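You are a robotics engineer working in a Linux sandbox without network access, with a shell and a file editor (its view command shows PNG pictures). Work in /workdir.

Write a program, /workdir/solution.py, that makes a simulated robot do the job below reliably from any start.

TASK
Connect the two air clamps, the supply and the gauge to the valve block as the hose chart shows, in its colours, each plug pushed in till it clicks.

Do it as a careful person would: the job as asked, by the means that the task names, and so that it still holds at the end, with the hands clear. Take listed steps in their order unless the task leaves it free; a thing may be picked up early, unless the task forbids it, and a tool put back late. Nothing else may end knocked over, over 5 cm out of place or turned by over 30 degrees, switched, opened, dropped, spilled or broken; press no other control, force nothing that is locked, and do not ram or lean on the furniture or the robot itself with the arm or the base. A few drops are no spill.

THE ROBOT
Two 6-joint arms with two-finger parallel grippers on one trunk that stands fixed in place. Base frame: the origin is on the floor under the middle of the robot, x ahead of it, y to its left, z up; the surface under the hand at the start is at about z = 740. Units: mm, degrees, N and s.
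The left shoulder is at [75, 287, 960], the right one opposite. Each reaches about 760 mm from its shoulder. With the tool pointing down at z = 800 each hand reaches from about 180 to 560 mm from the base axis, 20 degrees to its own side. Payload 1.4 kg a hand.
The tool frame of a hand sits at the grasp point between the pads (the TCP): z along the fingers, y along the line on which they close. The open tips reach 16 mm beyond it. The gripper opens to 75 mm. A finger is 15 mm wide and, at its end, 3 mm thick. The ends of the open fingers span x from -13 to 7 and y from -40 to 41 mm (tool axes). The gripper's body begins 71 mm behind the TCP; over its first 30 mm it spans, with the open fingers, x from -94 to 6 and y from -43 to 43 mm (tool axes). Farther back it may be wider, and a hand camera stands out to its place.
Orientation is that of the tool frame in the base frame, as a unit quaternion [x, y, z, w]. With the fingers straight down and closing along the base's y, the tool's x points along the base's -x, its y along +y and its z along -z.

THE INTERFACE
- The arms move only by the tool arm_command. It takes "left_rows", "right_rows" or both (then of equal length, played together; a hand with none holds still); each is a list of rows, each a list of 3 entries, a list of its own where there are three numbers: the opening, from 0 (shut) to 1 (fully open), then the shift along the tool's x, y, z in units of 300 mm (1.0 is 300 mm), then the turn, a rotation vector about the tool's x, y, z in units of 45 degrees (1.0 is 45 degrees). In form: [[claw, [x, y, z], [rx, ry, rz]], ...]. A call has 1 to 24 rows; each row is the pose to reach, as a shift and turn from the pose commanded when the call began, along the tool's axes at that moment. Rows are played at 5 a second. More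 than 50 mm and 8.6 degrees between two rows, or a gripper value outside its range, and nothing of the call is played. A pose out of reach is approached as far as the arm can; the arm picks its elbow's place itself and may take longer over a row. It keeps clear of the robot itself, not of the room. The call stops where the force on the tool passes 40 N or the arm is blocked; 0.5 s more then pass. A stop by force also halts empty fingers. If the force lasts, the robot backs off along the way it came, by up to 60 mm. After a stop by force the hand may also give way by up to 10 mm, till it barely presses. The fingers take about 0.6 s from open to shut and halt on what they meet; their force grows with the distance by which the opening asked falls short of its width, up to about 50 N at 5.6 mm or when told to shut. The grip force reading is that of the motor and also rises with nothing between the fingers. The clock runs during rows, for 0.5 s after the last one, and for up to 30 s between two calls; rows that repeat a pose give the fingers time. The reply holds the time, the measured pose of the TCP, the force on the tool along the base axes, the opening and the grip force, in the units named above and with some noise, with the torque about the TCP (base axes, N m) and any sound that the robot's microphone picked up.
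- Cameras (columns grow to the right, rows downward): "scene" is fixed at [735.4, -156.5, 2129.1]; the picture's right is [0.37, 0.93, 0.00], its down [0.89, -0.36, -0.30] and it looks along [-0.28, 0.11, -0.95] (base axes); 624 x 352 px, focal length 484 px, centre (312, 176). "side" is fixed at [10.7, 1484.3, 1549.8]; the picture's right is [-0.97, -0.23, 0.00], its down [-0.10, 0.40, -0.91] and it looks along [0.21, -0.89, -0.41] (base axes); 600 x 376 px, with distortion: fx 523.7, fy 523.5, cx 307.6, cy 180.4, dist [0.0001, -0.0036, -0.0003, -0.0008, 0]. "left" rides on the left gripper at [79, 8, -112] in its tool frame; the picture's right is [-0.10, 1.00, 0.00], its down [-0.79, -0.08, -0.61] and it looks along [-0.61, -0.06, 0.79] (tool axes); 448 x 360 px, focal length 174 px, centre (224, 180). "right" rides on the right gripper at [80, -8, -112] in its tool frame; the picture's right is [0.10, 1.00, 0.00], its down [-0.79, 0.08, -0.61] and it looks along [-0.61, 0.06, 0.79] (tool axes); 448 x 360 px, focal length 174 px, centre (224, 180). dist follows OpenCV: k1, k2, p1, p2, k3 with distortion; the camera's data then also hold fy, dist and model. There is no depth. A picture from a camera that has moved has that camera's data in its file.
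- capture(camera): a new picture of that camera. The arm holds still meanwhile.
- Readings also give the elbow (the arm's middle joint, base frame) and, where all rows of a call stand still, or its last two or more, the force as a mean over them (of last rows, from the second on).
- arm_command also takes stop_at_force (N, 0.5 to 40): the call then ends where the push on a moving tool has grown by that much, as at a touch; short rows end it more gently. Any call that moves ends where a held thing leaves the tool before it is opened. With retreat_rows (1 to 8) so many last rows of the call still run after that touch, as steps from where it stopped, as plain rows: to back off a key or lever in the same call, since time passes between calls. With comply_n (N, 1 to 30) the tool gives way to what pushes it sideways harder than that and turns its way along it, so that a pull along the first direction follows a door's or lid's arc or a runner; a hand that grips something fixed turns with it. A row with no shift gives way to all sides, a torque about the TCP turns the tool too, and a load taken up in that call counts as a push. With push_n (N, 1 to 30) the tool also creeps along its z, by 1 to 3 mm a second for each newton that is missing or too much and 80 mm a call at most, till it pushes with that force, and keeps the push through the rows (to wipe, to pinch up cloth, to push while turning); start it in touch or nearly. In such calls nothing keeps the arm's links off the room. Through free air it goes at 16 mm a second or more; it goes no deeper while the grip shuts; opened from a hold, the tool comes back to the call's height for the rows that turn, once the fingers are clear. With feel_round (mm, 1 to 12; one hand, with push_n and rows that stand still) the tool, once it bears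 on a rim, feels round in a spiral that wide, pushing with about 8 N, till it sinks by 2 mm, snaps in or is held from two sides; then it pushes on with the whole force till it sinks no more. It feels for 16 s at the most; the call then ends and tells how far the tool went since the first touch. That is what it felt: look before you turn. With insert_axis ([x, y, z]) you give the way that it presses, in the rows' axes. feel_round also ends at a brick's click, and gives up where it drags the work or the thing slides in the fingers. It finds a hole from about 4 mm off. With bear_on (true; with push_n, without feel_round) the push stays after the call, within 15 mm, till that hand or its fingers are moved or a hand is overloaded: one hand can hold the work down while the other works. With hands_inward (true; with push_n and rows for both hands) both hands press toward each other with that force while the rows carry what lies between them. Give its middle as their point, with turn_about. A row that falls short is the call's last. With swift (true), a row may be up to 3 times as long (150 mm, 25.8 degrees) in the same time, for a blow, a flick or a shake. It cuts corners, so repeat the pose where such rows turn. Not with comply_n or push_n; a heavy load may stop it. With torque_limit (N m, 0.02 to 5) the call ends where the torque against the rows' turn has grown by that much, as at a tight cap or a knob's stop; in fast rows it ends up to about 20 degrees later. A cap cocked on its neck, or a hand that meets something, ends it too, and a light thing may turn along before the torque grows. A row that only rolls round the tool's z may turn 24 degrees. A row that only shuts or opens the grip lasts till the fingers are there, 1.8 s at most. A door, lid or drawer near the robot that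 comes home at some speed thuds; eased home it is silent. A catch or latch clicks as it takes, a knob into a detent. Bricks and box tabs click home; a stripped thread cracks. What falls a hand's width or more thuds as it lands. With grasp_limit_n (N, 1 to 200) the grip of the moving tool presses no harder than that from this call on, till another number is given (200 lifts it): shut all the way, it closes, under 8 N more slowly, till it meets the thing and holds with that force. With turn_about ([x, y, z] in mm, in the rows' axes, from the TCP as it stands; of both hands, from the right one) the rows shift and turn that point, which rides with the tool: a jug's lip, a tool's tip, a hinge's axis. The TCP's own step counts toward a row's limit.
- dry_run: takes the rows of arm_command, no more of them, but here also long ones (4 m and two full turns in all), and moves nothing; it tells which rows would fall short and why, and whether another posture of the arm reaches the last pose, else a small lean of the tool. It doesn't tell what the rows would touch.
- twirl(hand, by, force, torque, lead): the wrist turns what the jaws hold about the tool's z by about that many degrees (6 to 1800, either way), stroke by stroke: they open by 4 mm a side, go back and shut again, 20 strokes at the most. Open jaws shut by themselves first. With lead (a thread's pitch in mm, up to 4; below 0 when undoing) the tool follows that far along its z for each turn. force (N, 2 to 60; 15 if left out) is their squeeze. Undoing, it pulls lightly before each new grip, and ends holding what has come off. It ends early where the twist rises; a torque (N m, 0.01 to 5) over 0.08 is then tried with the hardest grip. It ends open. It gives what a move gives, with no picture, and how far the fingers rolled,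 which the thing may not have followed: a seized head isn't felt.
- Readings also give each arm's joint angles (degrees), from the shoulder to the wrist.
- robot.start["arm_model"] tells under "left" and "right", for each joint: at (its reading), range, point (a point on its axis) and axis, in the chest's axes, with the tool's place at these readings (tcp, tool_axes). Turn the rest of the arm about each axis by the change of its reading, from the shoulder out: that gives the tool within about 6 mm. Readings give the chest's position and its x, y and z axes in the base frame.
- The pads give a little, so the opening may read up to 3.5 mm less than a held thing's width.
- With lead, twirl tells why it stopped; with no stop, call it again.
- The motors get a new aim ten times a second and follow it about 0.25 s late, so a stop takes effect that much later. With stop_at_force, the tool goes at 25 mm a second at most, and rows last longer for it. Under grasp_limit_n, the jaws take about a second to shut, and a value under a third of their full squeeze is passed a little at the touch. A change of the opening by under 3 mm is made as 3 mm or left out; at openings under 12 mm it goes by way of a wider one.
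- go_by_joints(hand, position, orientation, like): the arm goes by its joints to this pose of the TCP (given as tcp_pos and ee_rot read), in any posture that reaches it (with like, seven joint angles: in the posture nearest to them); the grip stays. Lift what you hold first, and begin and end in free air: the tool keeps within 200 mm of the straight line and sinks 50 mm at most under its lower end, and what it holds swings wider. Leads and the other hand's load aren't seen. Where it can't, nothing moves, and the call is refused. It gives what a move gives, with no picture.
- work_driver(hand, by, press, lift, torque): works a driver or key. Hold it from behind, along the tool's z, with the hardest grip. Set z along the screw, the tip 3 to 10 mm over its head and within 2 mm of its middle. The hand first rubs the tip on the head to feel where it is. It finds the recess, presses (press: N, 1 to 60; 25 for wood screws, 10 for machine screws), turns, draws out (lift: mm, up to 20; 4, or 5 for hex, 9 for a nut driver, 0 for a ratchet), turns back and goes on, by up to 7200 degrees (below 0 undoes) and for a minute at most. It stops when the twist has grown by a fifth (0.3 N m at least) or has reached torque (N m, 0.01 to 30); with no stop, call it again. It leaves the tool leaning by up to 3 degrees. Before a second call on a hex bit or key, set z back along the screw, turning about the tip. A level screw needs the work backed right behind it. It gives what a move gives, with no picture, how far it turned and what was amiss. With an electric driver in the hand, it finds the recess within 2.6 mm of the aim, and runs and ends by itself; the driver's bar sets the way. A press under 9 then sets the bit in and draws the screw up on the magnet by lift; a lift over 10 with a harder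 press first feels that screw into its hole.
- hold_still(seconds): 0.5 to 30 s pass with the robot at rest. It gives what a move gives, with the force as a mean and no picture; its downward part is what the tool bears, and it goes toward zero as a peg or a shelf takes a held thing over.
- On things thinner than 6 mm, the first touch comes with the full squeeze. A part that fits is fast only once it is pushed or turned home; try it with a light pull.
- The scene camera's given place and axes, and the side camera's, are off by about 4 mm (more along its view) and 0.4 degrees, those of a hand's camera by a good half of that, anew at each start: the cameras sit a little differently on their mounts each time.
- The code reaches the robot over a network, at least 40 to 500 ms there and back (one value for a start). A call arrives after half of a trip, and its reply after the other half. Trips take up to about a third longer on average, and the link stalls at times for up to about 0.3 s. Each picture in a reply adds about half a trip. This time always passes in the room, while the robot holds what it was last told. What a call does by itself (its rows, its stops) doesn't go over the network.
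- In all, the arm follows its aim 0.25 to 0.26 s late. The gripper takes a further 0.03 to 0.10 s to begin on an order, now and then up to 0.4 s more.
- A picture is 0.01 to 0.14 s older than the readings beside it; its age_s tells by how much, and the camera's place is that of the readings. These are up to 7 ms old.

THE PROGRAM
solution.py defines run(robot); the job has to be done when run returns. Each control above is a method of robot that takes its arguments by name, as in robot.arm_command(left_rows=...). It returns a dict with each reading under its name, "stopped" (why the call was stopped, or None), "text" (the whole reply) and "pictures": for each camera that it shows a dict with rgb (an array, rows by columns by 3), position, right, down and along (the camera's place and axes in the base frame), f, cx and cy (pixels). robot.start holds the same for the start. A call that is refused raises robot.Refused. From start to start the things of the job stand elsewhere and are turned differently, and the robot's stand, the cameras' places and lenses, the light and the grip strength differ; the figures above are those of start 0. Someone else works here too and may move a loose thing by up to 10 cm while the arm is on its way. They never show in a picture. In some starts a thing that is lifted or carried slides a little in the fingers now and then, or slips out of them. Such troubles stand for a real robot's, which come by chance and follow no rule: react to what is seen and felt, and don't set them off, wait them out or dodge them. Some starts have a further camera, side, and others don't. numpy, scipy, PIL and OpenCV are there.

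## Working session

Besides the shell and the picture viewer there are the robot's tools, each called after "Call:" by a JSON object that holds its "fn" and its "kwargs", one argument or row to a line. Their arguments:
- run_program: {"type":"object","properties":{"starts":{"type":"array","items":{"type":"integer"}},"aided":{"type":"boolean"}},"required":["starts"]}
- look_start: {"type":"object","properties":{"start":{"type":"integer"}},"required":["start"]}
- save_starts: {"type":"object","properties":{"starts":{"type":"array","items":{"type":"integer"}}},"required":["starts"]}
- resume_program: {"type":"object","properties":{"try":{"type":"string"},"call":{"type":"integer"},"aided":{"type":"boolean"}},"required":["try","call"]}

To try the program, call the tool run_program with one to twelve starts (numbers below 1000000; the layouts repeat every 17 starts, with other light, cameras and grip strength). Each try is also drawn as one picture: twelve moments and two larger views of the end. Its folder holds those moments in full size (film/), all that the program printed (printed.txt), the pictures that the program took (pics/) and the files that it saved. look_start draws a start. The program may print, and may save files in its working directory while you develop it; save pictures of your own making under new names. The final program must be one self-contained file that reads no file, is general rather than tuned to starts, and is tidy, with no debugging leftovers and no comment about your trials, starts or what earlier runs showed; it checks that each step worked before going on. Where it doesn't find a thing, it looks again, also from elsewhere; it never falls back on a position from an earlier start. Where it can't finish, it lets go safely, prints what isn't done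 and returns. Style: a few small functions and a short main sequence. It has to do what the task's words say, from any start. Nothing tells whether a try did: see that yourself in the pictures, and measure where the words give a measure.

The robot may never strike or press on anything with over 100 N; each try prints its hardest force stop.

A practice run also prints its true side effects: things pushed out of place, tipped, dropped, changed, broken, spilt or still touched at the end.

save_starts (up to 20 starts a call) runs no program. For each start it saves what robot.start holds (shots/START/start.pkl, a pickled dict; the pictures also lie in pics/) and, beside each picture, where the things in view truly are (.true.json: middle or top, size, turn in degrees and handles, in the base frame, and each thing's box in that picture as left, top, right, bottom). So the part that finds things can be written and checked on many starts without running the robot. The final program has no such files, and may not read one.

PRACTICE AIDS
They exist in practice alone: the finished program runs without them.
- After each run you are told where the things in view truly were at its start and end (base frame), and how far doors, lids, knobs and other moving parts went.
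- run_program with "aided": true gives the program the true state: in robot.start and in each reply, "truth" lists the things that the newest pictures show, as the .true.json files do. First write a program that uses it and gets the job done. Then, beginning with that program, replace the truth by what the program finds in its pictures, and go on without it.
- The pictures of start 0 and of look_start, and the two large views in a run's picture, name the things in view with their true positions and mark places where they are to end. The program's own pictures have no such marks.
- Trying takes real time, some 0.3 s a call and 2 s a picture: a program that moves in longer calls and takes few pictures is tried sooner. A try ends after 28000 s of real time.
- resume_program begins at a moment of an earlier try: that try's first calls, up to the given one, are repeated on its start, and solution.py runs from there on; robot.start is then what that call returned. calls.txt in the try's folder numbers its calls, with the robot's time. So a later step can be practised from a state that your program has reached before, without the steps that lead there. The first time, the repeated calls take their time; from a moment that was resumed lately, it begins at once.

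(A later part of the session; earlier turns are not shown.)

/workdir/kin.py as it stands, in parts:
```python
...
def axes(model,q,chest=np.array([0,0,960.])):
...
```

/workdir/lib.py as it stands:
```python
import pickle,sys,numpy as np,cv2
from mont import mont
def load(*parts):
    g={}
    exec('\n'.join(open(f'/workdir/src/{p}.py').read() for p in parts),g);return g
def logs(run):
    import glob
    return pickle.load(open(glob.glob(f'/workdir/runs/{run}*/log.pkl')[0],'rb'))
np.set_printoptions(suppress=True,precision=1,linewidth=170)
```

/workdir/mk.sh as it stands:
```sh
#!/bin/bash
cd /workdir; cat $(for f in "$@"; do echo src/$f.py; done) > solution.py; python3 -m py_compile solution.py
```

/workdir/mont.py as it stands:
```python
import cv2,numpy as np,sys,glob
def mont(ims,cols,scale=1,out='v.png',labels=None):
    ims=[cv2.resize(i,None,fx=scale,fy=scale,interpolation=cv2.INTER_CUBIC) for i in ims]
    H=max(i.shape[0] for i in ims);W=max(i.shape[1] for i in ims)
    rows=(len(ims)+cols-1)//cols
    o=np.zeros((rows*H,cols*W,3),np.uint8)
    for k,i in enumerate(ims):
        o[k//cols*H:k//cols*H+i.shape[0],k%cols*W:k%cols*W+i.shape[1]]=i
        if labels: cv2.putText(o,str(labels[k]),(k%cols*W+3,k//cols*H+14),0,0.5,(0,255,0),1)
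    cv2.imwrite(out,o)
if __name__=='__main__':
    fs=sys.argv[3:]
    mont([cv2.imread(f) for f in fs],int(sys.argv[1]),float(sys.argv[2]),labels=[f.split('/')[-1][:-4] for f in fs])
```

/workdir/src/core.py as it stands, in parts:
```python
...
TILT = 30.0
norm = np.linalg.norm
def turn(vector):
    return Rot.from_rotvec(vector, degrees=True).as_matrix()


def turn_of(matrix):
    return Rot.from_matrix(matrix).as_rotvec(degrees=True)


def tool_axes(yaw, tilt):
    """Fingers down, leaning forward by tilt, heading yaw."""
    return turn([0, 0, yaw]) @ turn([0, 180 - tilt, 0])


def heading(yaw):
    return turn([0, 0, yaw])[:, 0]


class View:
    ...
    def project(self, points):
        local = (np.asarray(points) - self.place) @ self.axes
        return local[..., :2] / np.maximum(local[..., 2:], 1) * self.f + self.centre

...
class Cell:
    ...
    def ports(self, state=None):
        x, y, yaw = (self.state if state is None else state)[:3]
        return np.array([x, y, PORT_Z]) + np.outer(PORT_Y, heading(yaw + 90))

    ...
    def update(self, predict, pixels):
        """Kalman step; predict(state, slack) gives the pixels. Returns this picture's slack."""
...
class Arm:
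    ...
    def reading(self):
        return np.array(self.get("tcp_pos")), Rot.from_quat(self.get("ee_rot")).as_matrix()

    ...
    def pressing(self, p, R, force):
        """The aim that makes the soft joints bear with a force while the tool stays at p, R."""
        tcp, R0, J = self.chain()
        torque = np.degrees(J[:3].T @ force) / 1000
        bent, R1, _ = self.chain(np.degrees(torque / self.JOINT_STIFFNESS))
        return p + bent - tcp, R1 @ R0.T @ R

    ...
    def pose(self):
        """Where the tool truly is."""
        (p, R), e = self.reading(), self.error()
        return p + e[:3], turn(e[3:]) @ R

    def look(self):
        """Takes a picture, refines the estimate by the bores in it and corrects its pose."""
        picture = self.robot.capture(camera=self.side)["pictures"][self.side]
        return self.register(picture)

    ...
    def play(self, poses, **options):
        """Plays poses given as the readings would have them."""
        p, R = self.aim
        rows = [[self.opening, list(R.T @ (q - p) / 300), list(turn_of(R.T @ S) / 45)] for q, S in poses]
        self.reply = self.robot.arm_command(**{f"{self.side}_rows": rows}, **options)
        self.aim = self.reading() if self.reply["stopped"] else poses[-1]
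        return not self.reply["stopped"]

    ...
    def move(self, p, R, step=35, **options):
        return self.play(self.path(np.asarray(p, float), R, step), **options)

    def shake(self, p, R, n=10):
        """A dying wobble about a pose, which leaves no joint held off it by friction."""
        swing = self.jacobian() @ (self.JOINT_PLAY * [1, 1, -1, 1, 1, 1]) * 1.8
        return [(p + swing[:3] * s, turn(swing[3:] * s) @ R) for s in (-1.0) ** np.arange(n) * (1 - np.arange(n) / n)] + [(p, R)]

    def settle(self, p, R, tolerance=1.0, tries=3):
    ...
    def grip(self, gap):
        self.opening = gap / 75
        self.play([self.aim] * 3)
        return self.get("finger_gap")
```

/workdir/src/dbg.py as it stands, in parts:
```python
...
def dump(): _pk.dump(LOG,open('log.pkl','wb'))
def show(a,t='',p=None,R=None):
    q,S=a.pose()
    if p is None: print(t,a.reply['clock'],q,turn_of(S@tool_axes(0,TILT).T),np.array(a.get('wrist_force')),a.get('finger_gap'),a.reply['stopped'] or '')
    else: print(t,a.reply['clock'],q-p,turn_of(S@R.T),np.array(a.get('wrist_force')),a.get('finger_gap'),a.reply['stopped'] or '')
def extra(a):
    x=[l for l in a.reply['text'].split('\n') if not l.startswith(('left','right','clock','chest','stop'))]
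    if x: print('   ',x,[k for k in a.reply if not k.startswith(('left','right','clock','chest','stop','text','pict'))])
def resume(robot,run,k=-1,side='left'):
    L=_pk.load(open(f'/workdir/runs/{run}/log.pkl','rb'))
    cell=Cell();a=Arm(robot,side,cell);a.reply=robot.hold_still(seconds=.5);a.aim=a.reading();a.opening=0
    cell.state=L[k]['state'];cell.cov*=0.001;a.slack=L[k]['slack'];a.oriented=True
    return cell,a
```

View /workdir/v.png

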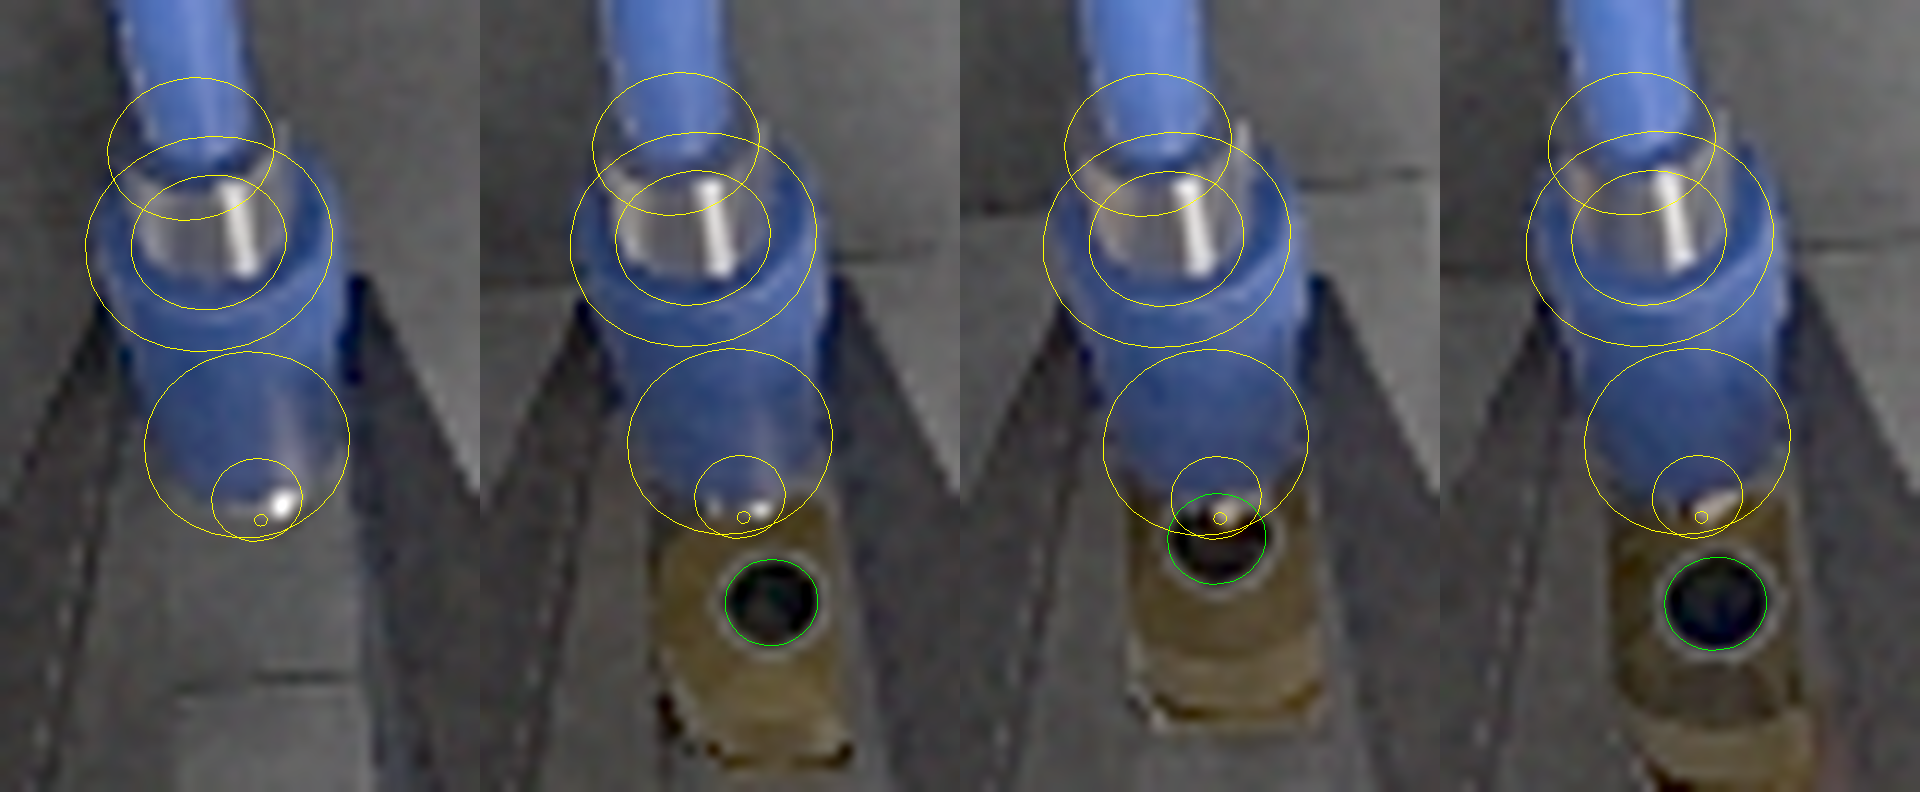

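```bash
cd /workdir; cat > src/plug.py <<'E'


NOSE, SLEEVE, SLEEVE_R, FERRULE, FERRULE_R, HOSE_R = 28.0, 14.0, 7.5, 24.0, 4.75, 3.0


def sample(image, pixels):
    return ndi.map_coordinates(image, np.moveaxis(pixels[..., ::-1], -1, 0), order=1, mode="nearest")


def tint(view, colour):
    """How strongly each pixel shows a hose colour."""
    r, g, b = view.rgb.transpose(2, 0, 1)
    return {"red": r - np.maximum(g, b), "blue": b - (r + g) / 2, "yellow": np.minimum(r, g) - b,
            "white": view.rgb.min(2)}[colour]


def outline(eye):
    """Points, tangents and inner points of the coloured outline, in the plug's own axes."""
    x = np.array([1.0, 0, 0])
    angles = np.arange(28) * np.pi / 14
    ring = np.c_[0 * angles, np.cos(angles), np.sin(angles)]
    parts = []
    for end in (-1, 1):
        points = end * SLEEVE * x + SLEEVE_R * ring
        facing = ((eye - points) * ring).sum(1) > 0
        keep = facing != (end * eye[0] > SLEEVE)
        parts.append((points[keep], np.cross(x, ring)[keep], 0 * points[keep]))
    middle, reach = np.arctan2(eye[2], eye[1]), np.hypot(eye[1], eye[2])
    for radius, places in ((SLEEVE_R, np.linspace(-12, 12, 9)), (HOSE_R, np.linspace(-40, -31, 4))):
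        for sign in (-1, 1):
            angle = middle + sign * np.arccos(min(1, radius / reach))
            inner = np.outer(places, x)
            parts.append((inner + radius * np.array([0, np.cos(angle), np.sin(angle)]), 0 * inner + x, inner))
    points, tangents, inner = map(np.concatenate, zip(*parts))
    rays = points[:, None] + np.linspace(0.01, 0.4, 40)[:, None] * (eye - points)[:, None]
    along, off = rays[..., 0], norm(rays[..., 1:], axis=2)
    hidden = ((along < -SLEEVE) & (along > -FERRULE - 10) & (off < FERRULE_R + 0.5)).any(1) & (points[:, 0] > -FERRULE)
    return points[~hidden], tangents[~hidden], inner[~hidden]


def fit_plug(view, colour, centre, axes, sigma, spans=(5, 3, 2, 1.5)):
    """Refines a plug's pose on its outline. Returns the pose and the share of the outline seen."""
    image, step = cv2.GaussianBlur(tint(view, colour), (0, 0), 0.5), np.zeros(5)

    def posed(step):
        return centre + axes @ step[:3], axes @ turn([0, step[3], step[4]])

    for span in spans:
        c, A = posed(step)
        points, tangents, inner = outline((view.place - c) @ A)
        pixels, ahead, inside = (view.project(c + q @ A.T) for q in (points, points + tangents, inner))
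        normals = (ahead - pixels)[:, ::-1] * [1, -1]
        normals *= (np.sign(((inside - pixels) * normals).sum(1)) / (norm(normals, axis=1) + 1e-9))[:, None]
        offsets = np.arange(-span, span + 0.05, 0.1)
        line = pixels[:, None] + offsets[:, None] * normals[:, None]
        rise = sample(image, line + 0.7 * normals[:, None]) - sample(image, line - 0.7 * normals[:, None])
        best = (rise * np.exp(-0.4 * (offsets / span) ** 2)).argmax(1)
        edges, strength = line[np.arange(len(line)), best], rise.max(1)
        weight = np.clip(strength / (0.5 * np.percentile(strength, 70) + 5), 0, 1)

        def misses(step):
            c, A = posed(step)
            return ((view.project(c + points @ A.T) - edges) * normals).sum(1)

        def residual(step):
            miss = misses(step) / (0.25 * span)
            return np.r_[step / sigma, weight * np.sign(miss) * np.sqrt(np.log1p(miss ** 2))]

        step = least_squares(residual, step, method="lm").x
    return *posed(step), np.mean((abs(misses(step)) < 0.7) & (weight > 0.5))
E
cat >> lib.py <<'E'
def vw(g,l):
    v=g['View'](l['pic']);v.place,v.axes=l['place'],l['axes'];return v
def drawplug(g,v,c,A,half=(22,34),Z=8,extra=None):
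    u=v.project(c).round().astype(int);x0,y0=u-half
    rgb=cv2.getRectSubPix(np.clip(v.rgb,0,255)[...,::-1].astype(np.float32),(2*half[0],2*half[1]),(float(u[0])-.5,float(u[1])-.5))
    im=cv2.resize((255*(rgb/255)**.7).astype(np.uint8),None,fx=Z,fy=Z,interpolation=cv2.INTER_CUBIC)
    P=g['outline']((v.place-c)@A)[0];P=np.r_[P,[[g['NOSE'],0,0]]]
    for q in (v.project(c+P@A.T)+.5-[x0,y0])*Z: cv2.circle(im,tuple(q.round().astype(int)),1,(0,255,0),-1)
    if extra is not None:
        for q in (v.project(extra)+.5-[x0,y0])*Z: cv2.circle(im,tuple(q.round().astype(int)),3,(255,0,255),1)
    return im
E
python3 - <<E
from lib import *
g=load('core','plug');globals().update(g)
ims=[]
for run,k in (('006',4),('006',5),('006',6),('006',7),('006',9),('011',0),('011',1),('007',1)) :
    l=logs(run)[k];v=vw(g,l);p,R=l['pose'];T=R@tool_axes(0,30).T
    c0=p+T@[-3,0,-9] if k!=4 else p+R[:,2]*35-[0,0,2]
    c,A,q=fit_plug(v,'blue',c0,T,np.array([4,2,2,8,3]))
    print((c-p)@T,turn_of(T.T@A),(c+A[:,0]*NOSE-p)@T,q,c)
    ims.append(drawplug(g,v,c,A,extra=l['ports'][1:2]))
mont(ims,4)
E
```

```text
[ 17.4   0.8 -34.5] [-0.   2.2  0.5] [ 45.3   1.  -35.6] 0.9782608695652174 [393.4 207.1 744.8]
[  0.6  -0.8 -13.1] [0.  1.2 0.4] [ 28.6  -0.6 -13.7] 1.0 [395.5 206.8 743.6]
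[ -1.4   0.3 -12.4] [ 0.   2.2 -0.2] [ 26.6   0.2 -13.4] 0.9782608695652174 [393.8 208.1 744.5]
[ -0.6   0.1 -12.9] [ 0.   2.2 -0.5] [ 27.4  -0.1 -14. ] 0.9347826086956522 [394.1 208.9 779.9]
[ -0.9  -0.2 -12.2] [ 0.  -0.2 -0.7] [ 27.1  -0.5 -12.1] 0.9347826086956522 [429.4 195.6 777.4]
[ -0.9   0.3 -12.5] [-0.   1.1 -0.6] [ 27.1   0.1 -13. ] 0.9782608695652174 [441.2 198.3 778.3]
[ -0.1   0.1 -13.1] [-0.  -0.5 -0.6] [ 27.9  -0.2 -12.9] 0.9782608695652174 [445.3 197.4 771.7]
[  2.4  -0.2 -16.1] [ 0.  -7.9 -1. ] [ 30.1  -0.7 -12.2] 0.9787234042553191 [452.2 198.3 778.6]
```

View /workdir/v.png

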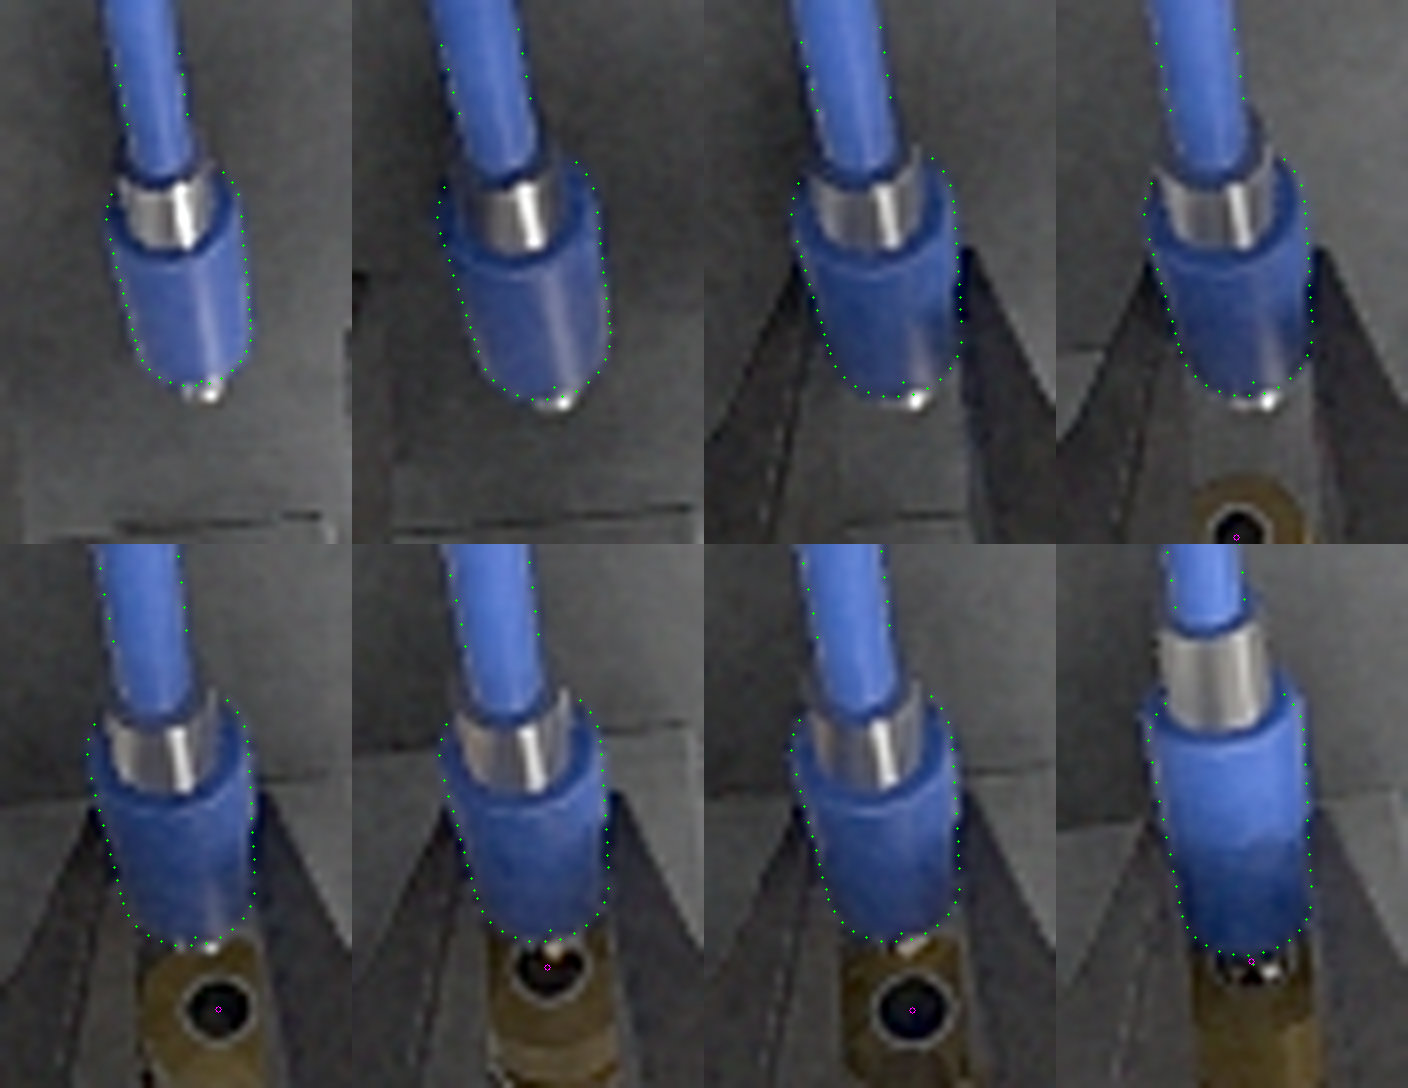

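```bash
cd /workdir; python3 - <<'E'
s=open('src/plug.py').read()
s=s.replace('''    points, tangents, inner = map(np.concatenate, zip(*parts))
''','''    points, tangents, inner = map(np.concatenate, zip(*parts))
''').replace('''    return points[~hidden], tangents[~hidden], inner[~hidden]
''','''    parts = [(points[~hidden], tangents[~hidden], inner[~hidden])]
    if collar and eye[0] < -3 * FERRULE:
        near = ring[ring @ eye > 0.6 * reach]
        parts.append((FERRULE_R * near - SLEEVE * x, np.cross(x, near), SLEEVE_R * near - SLEEVE * x))
    return tuple(map(np.concatenate, zip(*parts)))
''').replace('def outline(eye):','def outline(eye, collar=True):').replace('outline((view.place - c) @ A)','outline((view.place - c) @ A, colour != "white")')
open('src/plug.py','w').write(s)
E
python3 - <<E
from lib import *
g=load('core','plug');globals().update(g)
for run,k in (('006',4),('006',5),('006',6),('006',7),('006',8),('006',9),('011',0),('011',1),('010',0),('010',1),('007',1)) :
    l=logs(run)[k];v=vw(g,l);p,R=l['pose'];T=R@tool_axes(0,30).T
    c0=p+T@[-3,0,-10] if k!=4 else p+R[:,2]*35-[0,0,2]
    c,A,q=fit_plug(v,'blue',c0,T,np.array([4,2,2,8,3]))
    print((c-p)@T,turn_of(T.T@A),(c+A[:,0]*NOSE-p)@T,round(q,2),c)
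E
cat > src/e2.py <<'E'
def run(robot):
    cell,a=resume(robot,'006_start0')
    R=tool_axes(cell.yaw,TILT);d=heading(cell.yaw)
    def tip():
        v=a.look();p,S=a.pose();T=S@tool_axes(0,TILT).T
        c,A,q=fit_plug(v,'blue',p+T@[-1,0,-12],T,np.array([4,2,2,8,3]))
        t=c+A[:,0]*NOSE
        print('tip',t-cell.ports()[1],turn_of(A),(t-p)@T,q);return t-p
    off=tip()
    a.settle(cell.ports()[1]-off-d*6,R);off=tip()
    p0=cell.ports()[1]-off
    a.settle(p0-d*3,R,tolerance=.5);show(a,'',p0,R)
    base=a.aim[0]+p0-a.pose()[0],a.aim[1]
    def push(adv,F,shake=True):
        p,S=a.pressing(base[0]+d*adv,base[1],d*F)
        ok=a.play([(p,S)]+(a.shake(p,S) if shake else [(p,S)]*3));show(a,f'{adv} {F}',p0,R);extra(a);return ok
    for adv in (0,3,6,9,12): push(adv,0)
    tip()
    for F in (2,4,6,8,10,12,13,14,15,16,18,20,22):
        if not push(14,F,F<7): break
    tip()
    dump()
E
./mk.sh core plug dbg e2
```

```text
[ 17.2   0.8 -34.3] [-0.   2.5  0.4] [ 45.1   1.  -35.5] 0.98 [393.2 207.1 745. ]
[  0.7  -0.8 -13.2] [-0.   1.2  0.3] [ 28.7  -0.7 -13.7] 1.0 [395.6 206.8 743.6]
[ -1.1   0.3 -12.6] [ 0.   1.8 -0.2] [ 26.9   0.2 -13.5] 0.98 [394.1 208.  744.3]
[  0.1   0.1 -13.3] [ 0.   1.5 -0.5] [ 28.   -0.2 -14.1] 0.96 [394.8 208.8 779.5]
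[  0.1   0.  -12.9] [-0.   1.5 -1.1] [ 28.1  -0.5 -13.6] 1.0 [416.6 197.5 776.3]
[ -0.1  -0.1 -12.5] [-0.   0.4 -0.6] [ 27.9  -0.4 -12.7] 1.0 [430.2 195.6 777.1]
[ -0.5   0.3 -12.7] [-0.   1.3 -0.5] [ 27.4   0.1 -13.3] 1.0 [441.6 198.3 778.1]
[  0.    0.1 -13.1] [-0.   0.1 -0.5] [ 28.   -0.2 -13.2] 0.96 [445.4 197.4 771.7]
[  0.1   0.2 -12.8] [-0.   1.  -0.3] [ 28.1   0.  -13.3] 1.0 [441.7 197.7 776.2]
[ -0.3   0.  -13.1] [-0.  -0.1 -0.5] [ 27.7  -0.2 -13. ] 1.0 [445.5 198.  770.2]
[  0.6  -0.1 -16. ] [  0.  -12.6  -0.6] [27.9 -0.4 -9.9] 0.98 [450.5 198.4 779.2]
```

Call:
{"fn": "resume_program", "kwargs": {
  "try": "006_start0",
  "call": 33
}}

```text
start 0: the program ran to its end; ended at 105 s after 21 calls; force stops 0; side effects: wj hose blue a is still touched; picture: runs/012_start0/film.png
truly, at the start (base frame, mm): yellow clamp hose middle [273.0, 256.0, 746.0]; yellow hose plug middle [349.0, 355.0, 747.0], turned -57.0 degrees; yellow hose plug middle [382.0, 288.0, 748.0], turned -49.0 degrees; blue clamp hose middle [298.0, 161.0, 746.0]; blue hose plug middle [411.0, 202.0, 747.0], turned -94.0 degrees; blue hose plug middle [410.0, 111.0, 747.0], turned -92.0 degrees; red clamp hose middle [260.0, 15.0, 744.0]; red hose plug middle [369.0, 70.0, 747.0], turned -86.0 degrees; red hose plug middle [376.0, -23.0, 747.0], turned -86.0 degrees; red clamp hose middle [337.0, -84.0, 744.0]; red hose plug middle [452.0, -49.0, 747.0], turned -97.0 degrees; red hose plug middle [447.0, -144.0, 747.0], turned -97.0 degrees; blue clamp hose middle [269.0, -164.0, 746.0]; blue hose plug middle [339.0, -40.0, 755.0], turned -50.0 degrees; blue hose plug middle [399.0, -206.0, 747.0], turned -83.0 degrees; white clamp hose middle [314.0, -301.0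, 744.0]
truly, at the end (base frame, mm): yellow clamp hose middle [315.0, 238.0, 754.0]; yellow hose plug middle [350.0, 358.0, 748.0], turned -42.0 degrees; yellow hose plug middle [427.0, 287.0, 750.0], turned -37.0 degrees; blue clamp hose middle [349.0, 150.0, 759.0]; blue hose plug middle [468.0, 192.0, 785.0], turned -90.0 degrees; blue hose plug middle [454.0, 91.0, 748.0], turned -94.0 degrees; red clamp hose middle [260.0, 15.0, 744.0]; red hose plug middle [369.0, 70.0, 747.0], turned -86.0 degrees; red hose plug middle [376.0, -23.0, 747.0], turned -86.0 degrees; red clamp hose middle [337.0, -84.0, 744.0]; red hose plug middle [452.0, -49.0, 747.0], turned -97.0 degrees; red hose plug middle [447.0, -144.0, 747.0], turned -97.0 degrees; blue clamp hose middle [269.0, -164.0, 746.0]; blue hose plug middle [339.0, -40.0, 755.0], turned -50.0 degrees; blue hose plug middle [399.0, -206.0, 747.0], turned -83.0 degrees; white clamp hose middle [314.0, -301.0, 744.0]
tip [-13.3  -1.3  -4.6] [ 0.1  0.6 -0.4] [ 28.3  -0.0 -13.0] 1.0
tip [-4.9  0.8 -0.7] [-0.1  0.8 -0.3] [ 29.0  -0.3 -13.7] 1.0
 75.2 [-3.5  0.6 -0.8] [ 0.0  0.2 -0.0] [-1.2  0.0 -1.5] 13.3 
0 0 78.2 [ 2.7 -1.0  1.5] [-0.0 -0.2 -0.2] [ 0.3 -1.1 -0.3] 13.3 
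3 0 81.2 [ 3.2 -0.9  0.9] [ 0.2  0.4 -0.1] [ 0.4 -0.5 -0.8] 13.3 
6 0 84.2 [ 4.3 -0.5 -0.0] [ 0.3  0.4 -0.1] [-2.2 -1.1 -0.5] 13.3 
9 0 87.3 [ 5.2 -0.1 -1.0] [ 0.5  1.2 -0.1] [-2.5 -0.3  0.3] 13.3 
12 0 90.3 [ 5.8  0.0 -0.8] [ 0.6  1.4 -0.4] [-2.8 -0.4  1.2] 13.3 
tip [ 4.9 -0.2 -1.5] [ 0.6  1.4 -0.8] [ 28.6  -0.1 -13.6] 1.0
14 2 93.8 [ 7.4  0.0 -0.4] [ 0.7  1.6 -0.2] [-4.1 -0.4  0.7] 13.3 
14 4 96.8 [ 8.6  0.2  0.0] [ 0.7  1.4 -0.2] [-4.4 -0.9  1.4] 13.3 
14 6 99.8 [ 9.4  0.4  0.3] [ 0.6  1.3 -0.1] [-7.5 -0.6  1.5] 13.3 
14 8 101.2 [ 10.1   0.6   0.2] [ 0.6  1.2 -0.1] [-9.9  0.3  0.6] 13.3 
14 10 102.6 [ 13.4   0.8   0.3] [ 0.5  0.5  0.1] [-10.3   1.6  -2.2] 13.3 
14 12 104.5 [11.7 -0.2 -0.7] [ 0.6  0.9 -0.1] [-0.8 -1.4  0.8] 13.3 stopped in row 4 (left hand): the arm was blocked; the commanded pose is now the measured one
tip [11.4 -0.3 -1.7] [ 0.5  0.5 -0.6] [ 29.2  -0.3 -14.2] 1.0
```

```bash
cd /workdir; python3 - <<'E'
s=open('src/e2.py').read()
a=s.index('    for adv in (0,3,6,9,12)')
s=s[:a]+'''    for adv in (0,4,8): push(adv,0)
    for F in (9,12,15,18,21,24):
        fs=list(np.linspace(0,F,9)[1:])+list(np.linspace(F,0,6)[1:])
        ok=a.play([a.pressing(base[0]+d*12,base[1],d*f) for f in fs]);show(a,f'{F}',p0,R);extra(a)
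        if 'click' in a.reply['text']: print(a.reply['text'],list(a.reply));break
    tip()
    a.grip(24);a.look();a.move(a.pose()[0]+[-10,0,40],R);a.look()
    dump()
'''
open('src/e2.py','w').write(s)
E
./mk.sh core plug dbg e2
```

```text
(no output)
```

Call:
{"fn": "resume_program", "kwargs": {
  "try": "006_start0",
  "call": 33
}}

```text
start 0: the program ran to its end; ended at 110 s after 23 calls; force stops 0; side effects: none; picture: runs/013_start0/film.png
truly, at the start (base frame, mm): yellow clamp hose middle [273.0, 256.0, 746.0]; yellow hose plug middle [349.0, 355.0, 747.0], turned -57.0 degrees; yellow hose plug middle [382.0, 288.0, 748.0], turned -49.0 degrees; blue clamp hose middle [298.0, 161.0, 746.0]; blue hose plug middle [411.0, 202.0, 747.0], turned -94.0 degrees; blue hose plug middle [410.0, 111.0, 747.0], turned -92.0 degrees; red clamp hose middle [260.0, 15.0, 744.0]; red hose plug middle [369.0, 70.0, 747.0], turned -86.0 degrees; red hose plug middle [376.0, -23.0, 747.0], turned -86.0 degrees; red clamp hose middle [337.0, -84.0, 744.0]; red hose plug middle [452.0, -49.0, 747.0], turned -97.0 degrees; red hose plug middle [447.0, -144.0, 747.0], turned -97.0 degrees; blue clamp hose middle [269.0, -164.0, 746.0]; blue hose plug middle [339.0, -40.0, 755.0], turned -50.0 degrees; blue hose plug middle [399.0, -206.0, 747.0], turned -83.0 degrees; white clamp hose middle [314.0, -301.0, 744.0]
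truly, at the end (base frame, mm): yellow clamp hose middle [317.0, 237.0, 754.0]; yellow hose plug middle [350.0, 358.0, 748.0], turned -41.0 degrees; yellow hose plug middle [427.0, 287.0, 750.0], turned -36.0 degrees; blue clamp hose middle [350.0, 148.0, 758.0]; blue hose plug middle [469.0, 192.0, 784.0], turned -90.0 degrees; blue hose plug middle [454.0, 91.0, 748.0], turned -94.0 degrees; red clamp hose middle [260.0, 15.0, 744.0]; red hose plug middle [369.0, 70.0, 747.0], turned -86.0 degrees; red hose plug middle [376.0, -23.0, 747.0], turned -86.0 degrees; red clamp hose middle [337.0, -84.0, 744.0]; red hose plug middle [452.0, -49.0, 747.0], turned -97.0 degrees; red hose plug middle [447.0, -144.0, 747.0], turned -97.0 degrees; blue clamp hose middle [269.0, -164.0, 746.0]; blue hose plug middle [339.0, -40.0, 755.0], turned -50.0 degrees; blue hose plug middle [399.0, -206.0, 747.0], turned -83.0 degrees; white clamp hose middle [314.0, -301.0, 744.0]
tip [-13.4  -1.3  -4.5] [ 0.1  0.6 -0.4] [ 28.3   0.0 -12.9] 0.9814814814814815
tip [-9.0  2.4 -3.7] [ 0.2  1.5 -0.3] [ 28.9   0.2 -13.7] 1.0
 78.3 [-1.0 -0.6  0.9] [-0.1 -0.3  0.0] [ 0.3 -0.7 -0.4] 13.3 
0 0 81.3 [-1.4  0.3  0.0] [-0.0 -0.0  0.1] [ 1.2 -0.4 -0.7] 13.3 
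4 0 84.3 [ 2.0 -0.1 -0.8] [-0.0  0.1  0.1] [-0.4 -1.2 -0.3] 13.3 
8 0 87.3 [ 3.7 -0.2 -2.0] [ 0.0  0.4  0.2] [-2.1  0.1  0.2] 13.3 
9 90.6 [ 6.1  0.6 -1.8] [-0.0  0.2  0.3] [-3.5  0.2  1.4] 13.3 
12 93.9 [ 6.8  0.6 -1.8] [-0.1  0.2  0.1] [-3.1 -0.5  1.7] 13.3 
15 97.1 [10.2  0.3 -2.0] [-0.2 -0.4  0.3] [-2.8  0.0  1.1] 13.3 
18 100.3 [10.5  0.4 -1.9] [-0.2 -0.4  0.3] [-3.2  0.1  0.2] 13.3 
21 103.6 [11.0  0.2 -1.9] [-0.2 -0.4  0.3] [-1.8  0.6 -1.0] 13.3 
24 106.8 [11.6  1.0 -1.9] [-0.2 -0.5  0.3] [-3.1  0.2  1.9] 13.3 
tip [11.3 -0.1 -1.0] [-0.2 -0.4 -0.1] [ 28.3  -0.5 -13.3] 1.0
```

```bash
cd /workdir; python3 - <<E
from lib import *
L=logs('013')
print(L[-3]['reply']['text'])
mont([(255*(l['pic']['rgb'][70:200,174:274,::-1]/255)**.6).astype(np.uint8) for l in L[-3:]],3,5)
E
cat runs/013_start0/calls.txt | tail -12
```

```text
clock: 106.8
left_tcp_pos: [467.6, 189.4, 803.3]
left_ee_rot: [-0.02, 0.957, -0.024, 0.29]
left_wrist_force: [-3.1, 0.2, 1.9]
left_ft_torque: [0.01, -0.14, 0.07]
left_finger_gap: 13.3
left_finger_force: 49.4
left_joint angles: [16.3, 26.6, 0.0, 119.0, 1.3, 97.0, 16.6]
left_elbow: [193.1, 261.1, 1196.1]
right_tcp_pos: [279.8, -300.2, 998.8]
right_ee_rot: [0.004, 1.0, -0.001, -0.004]
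right_wrist_force: [1.7, -0.3, 0.4]
right_ft_torque: [-0.01, -0.02, -0.03]
right_finger_gap: 75.1
right_finger_force: 0.1
right_joint angles: [-0.1, -1.3, 0.0, 101.7, 80.1, 90.1, 0.4]
right_elbow: [74.1, -300.1, 1224.1]
left joints allow a turn about the tool's z of: [140.0, -100.0]
chest position: [-0.1, -0.0, 960.1]
chest axes: [[1.0, 0.0, 0.0001], [0.0, 1.0, 0.0], [-0.0001, 0.0, 1.0]]
45 87.3 s arm_command
46 90.6 s arm_command
47 93.9 s arm_command
48 97.1 s arm_command
49 100.3 s arm_command
50 103.6 s arm_command
51 106.8 s arm_command
52 106.9 s capture
53 108.7 s arm_command
54 108.8 s capture
55 110.1 s arm_command
56 110.2 s capture
```

View /workdir/v.png

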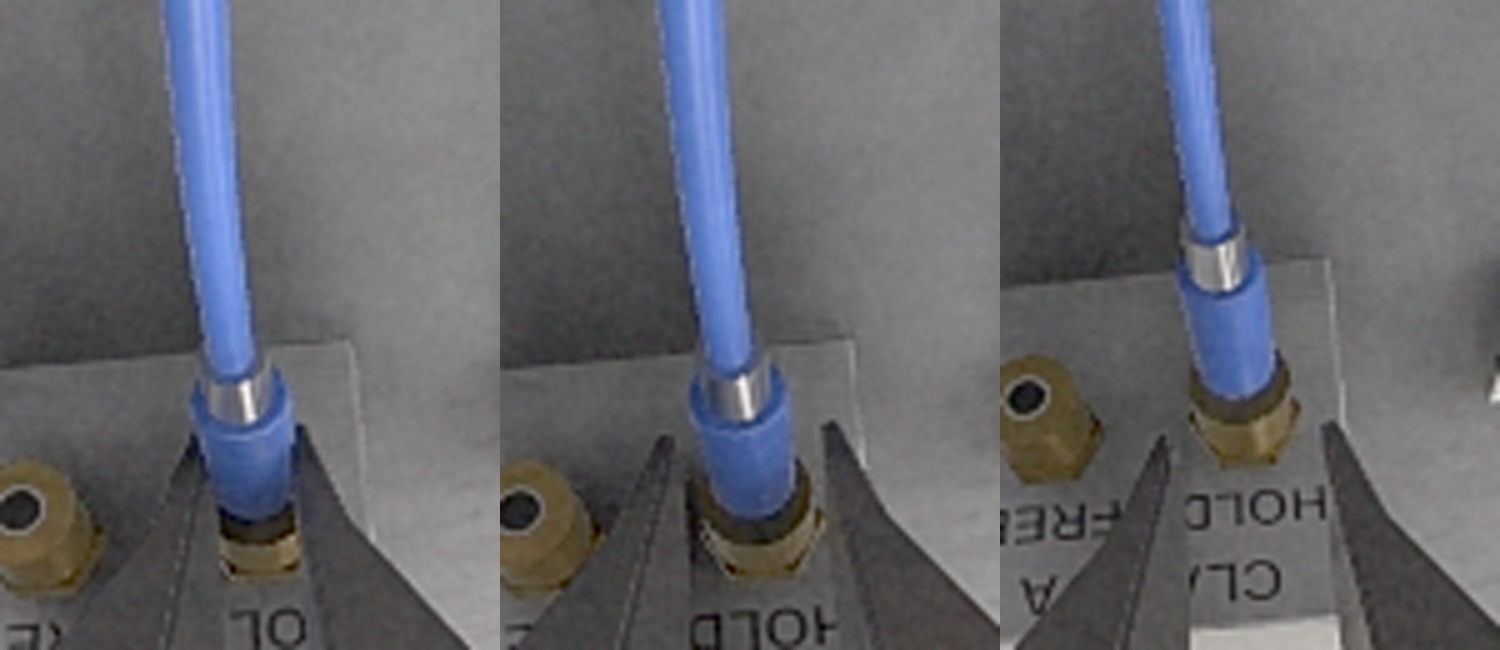

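View /workdir/runs/013_start0/film.png

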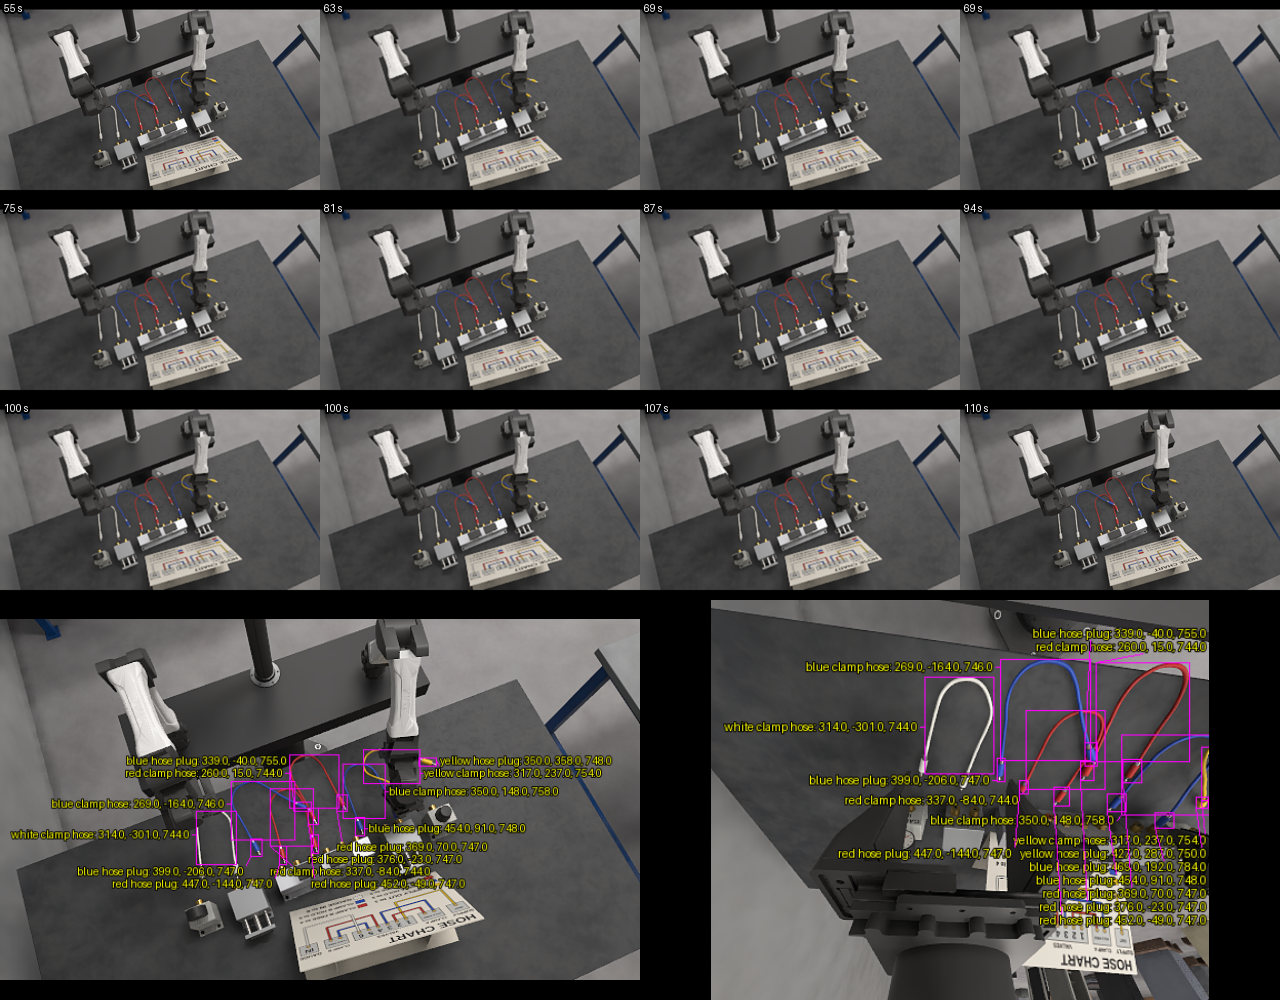

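```bash
cd /workdir; cat > src/e2.py <<'E'
def run(robot):
    cell,a=resume(robot,'013_start0',-3)
    b=Arm(robot,'right',cell);b.reply=a.reply;b.aim=b.reading();b.oriented=True;b.opening=0
    cell.state[12:]=[0.3,0.7,0.2,-1.4,0.7,-0.6,0.7,1.5,-6.5]
    R=tool_axes(cell.yaw,TILT);d=heading(cell.yaw)
    b.move([380,-50,900],tool_axes(60,30));b.move([400,60,830],tool_axes(75,40))
    b.settle([425,105,805],tool_axes(75,45),tries=1);show(b);robot.capture(camera='right')
    base=a.aim;p0=a.pose()[0]
    for F in (-3,-6,-9):
        fs=list(np.linspace(0,F,5)[1:])+list(np.linspace(F,0,4)[1:])
        ok=a.play([a.pressing(base[0],base[1],d*f) for f in fs]);show(a,f'{F}',p0,R);extra(a)
    robot.capture(camera='right')
    a.grip(24);a.move(a.pose()[0]+[-10,0,50],R);robot.capture(camera='right')
    dump()
E
./mk.sh core plug dbg e2
```

```text
(no output)
```

Call:
{"fn": "resume_program", "kwargs": {
  "try": "013_start0",
  "call": 51
}}

```text
start 0: the program ran to its end; ended at 124 s after 12 calls; force stops 0; side effects: none; picture: runs/014_start0/film.png
truly, at the start (base frame, mm): yellow clamp hose middle [273.0, 256.0, 746.0]; yellow hose plug middle [349.0, 355.0, 747.0], turned -57.0 degrees; yellow hose plug middle [382.0, 288.0, 748.0], turned -49.0 degrees; blue clamp hose middle [298.0, 161.0, 746.0]; blue hose plug middle [411.0, 202.0, 747.0], turned -94.0 degrees; blue hose plug middle [410.0, 111.0, 747.0], turned -92.0 degrees; red clamp hose middle [260.0, 15.0, 744.0]; red hose plug middle [369.0, 70.0, 747.0], turned -86.0 degrees; red hose plug middle [376.0, -23.0, 747.0], turned -86.0 degrees; red clamp hose middle [337.0, -84.0, 744.0]; red hose plug middle [452.0, -49.0, 747.0], turned -97.0 degrees; red hose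 plug middle [447.0, -144.0, 747.0], turned -97.0 degrees; blue clamp hose middle [269.0, -164.0, 746.0]; blue hose plug middle [339.0, -40.0, 755.0], turned -50.0 degrees; blue hose plug middle [399.0, -206.0, 747.0], turned -83.0 degrees; white clamp hose middle [314.0, -301.0, 744.0]
truly, at the end (base frame, mm): yellow clamp hose middle [315.0, 237.0, 752.0]; yellow hose plug middle [351.0, 358.0, 748.0], turned -40.0 degrees; yellow hose plug middle [426.0, 286.0, 750.0], turned -39.0 degrees; blue clamp hose middle [348.0, 148.0, 756.0]; blue hose plug middle [465.0, 192.0, 783.0], turned -90.0 degrees; blue hose plug middle [454.0, 91.0, 748.0], turned -93.0 degrees; red clamp hose middle [260.0, 15.0, 744.0]; red hose plug middle [369.0, 70.0, 747.0], turned -86.0 degrees; red clamp hose middle [337.0, -84.0, 744.0]; red hose plug middle [452.0, -49.0, 747.0], turned -97.0 degrees; red hose plug middle [447.0, -144.0, 747.0], turned -97.0 degrees; blue clamp hose middle [269.0, -164.0, 746.0]; blue hose plug middle [339.0, -40.0, 755.0], turned -50.0 degrees; blue hose plug middle [399.0, -206.0, 747.0], turned -83.0 degrees; white clamp hose middle [314.0, -301.0, 744.0]; white hose plug middle [439.0, -279.0, 747.0], turned -101.0 degrees
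 115.2 [ 422.9  103.0  806.0] [  9.1 -12.8  75.1] [-0.9 -1.8 -0.4] 0.0 
-3 117.4 [-0.5 -0.4  0.2] [-0.4 -0.2  0.2] [-1.5  0.1  0.3] 13.3 
-6 119.4 [-1.4 -0.5  0.2] [-0.5  0.1 -0.1] [-3.3 -0.1 -0.7] 13.3 
-9 121.4 [-4.1 -1.0  0.4] [-0.4  0.7 -0.1] [ 0.2  0.5  0.4] 13.3
```

```bash
cd /workdir; python3 - <<E
from lib import *
import glob
fs=sorted(glob.glob('runs/014_start0/pics/*right.png'))[-3:]
mont([(255*(cv2.imread(f)[100:260,110:270][::-1,::-1]/255)**.6).astype(np.uint8) for f in fs],3,3.8)
E
```

```text
(no output)
```

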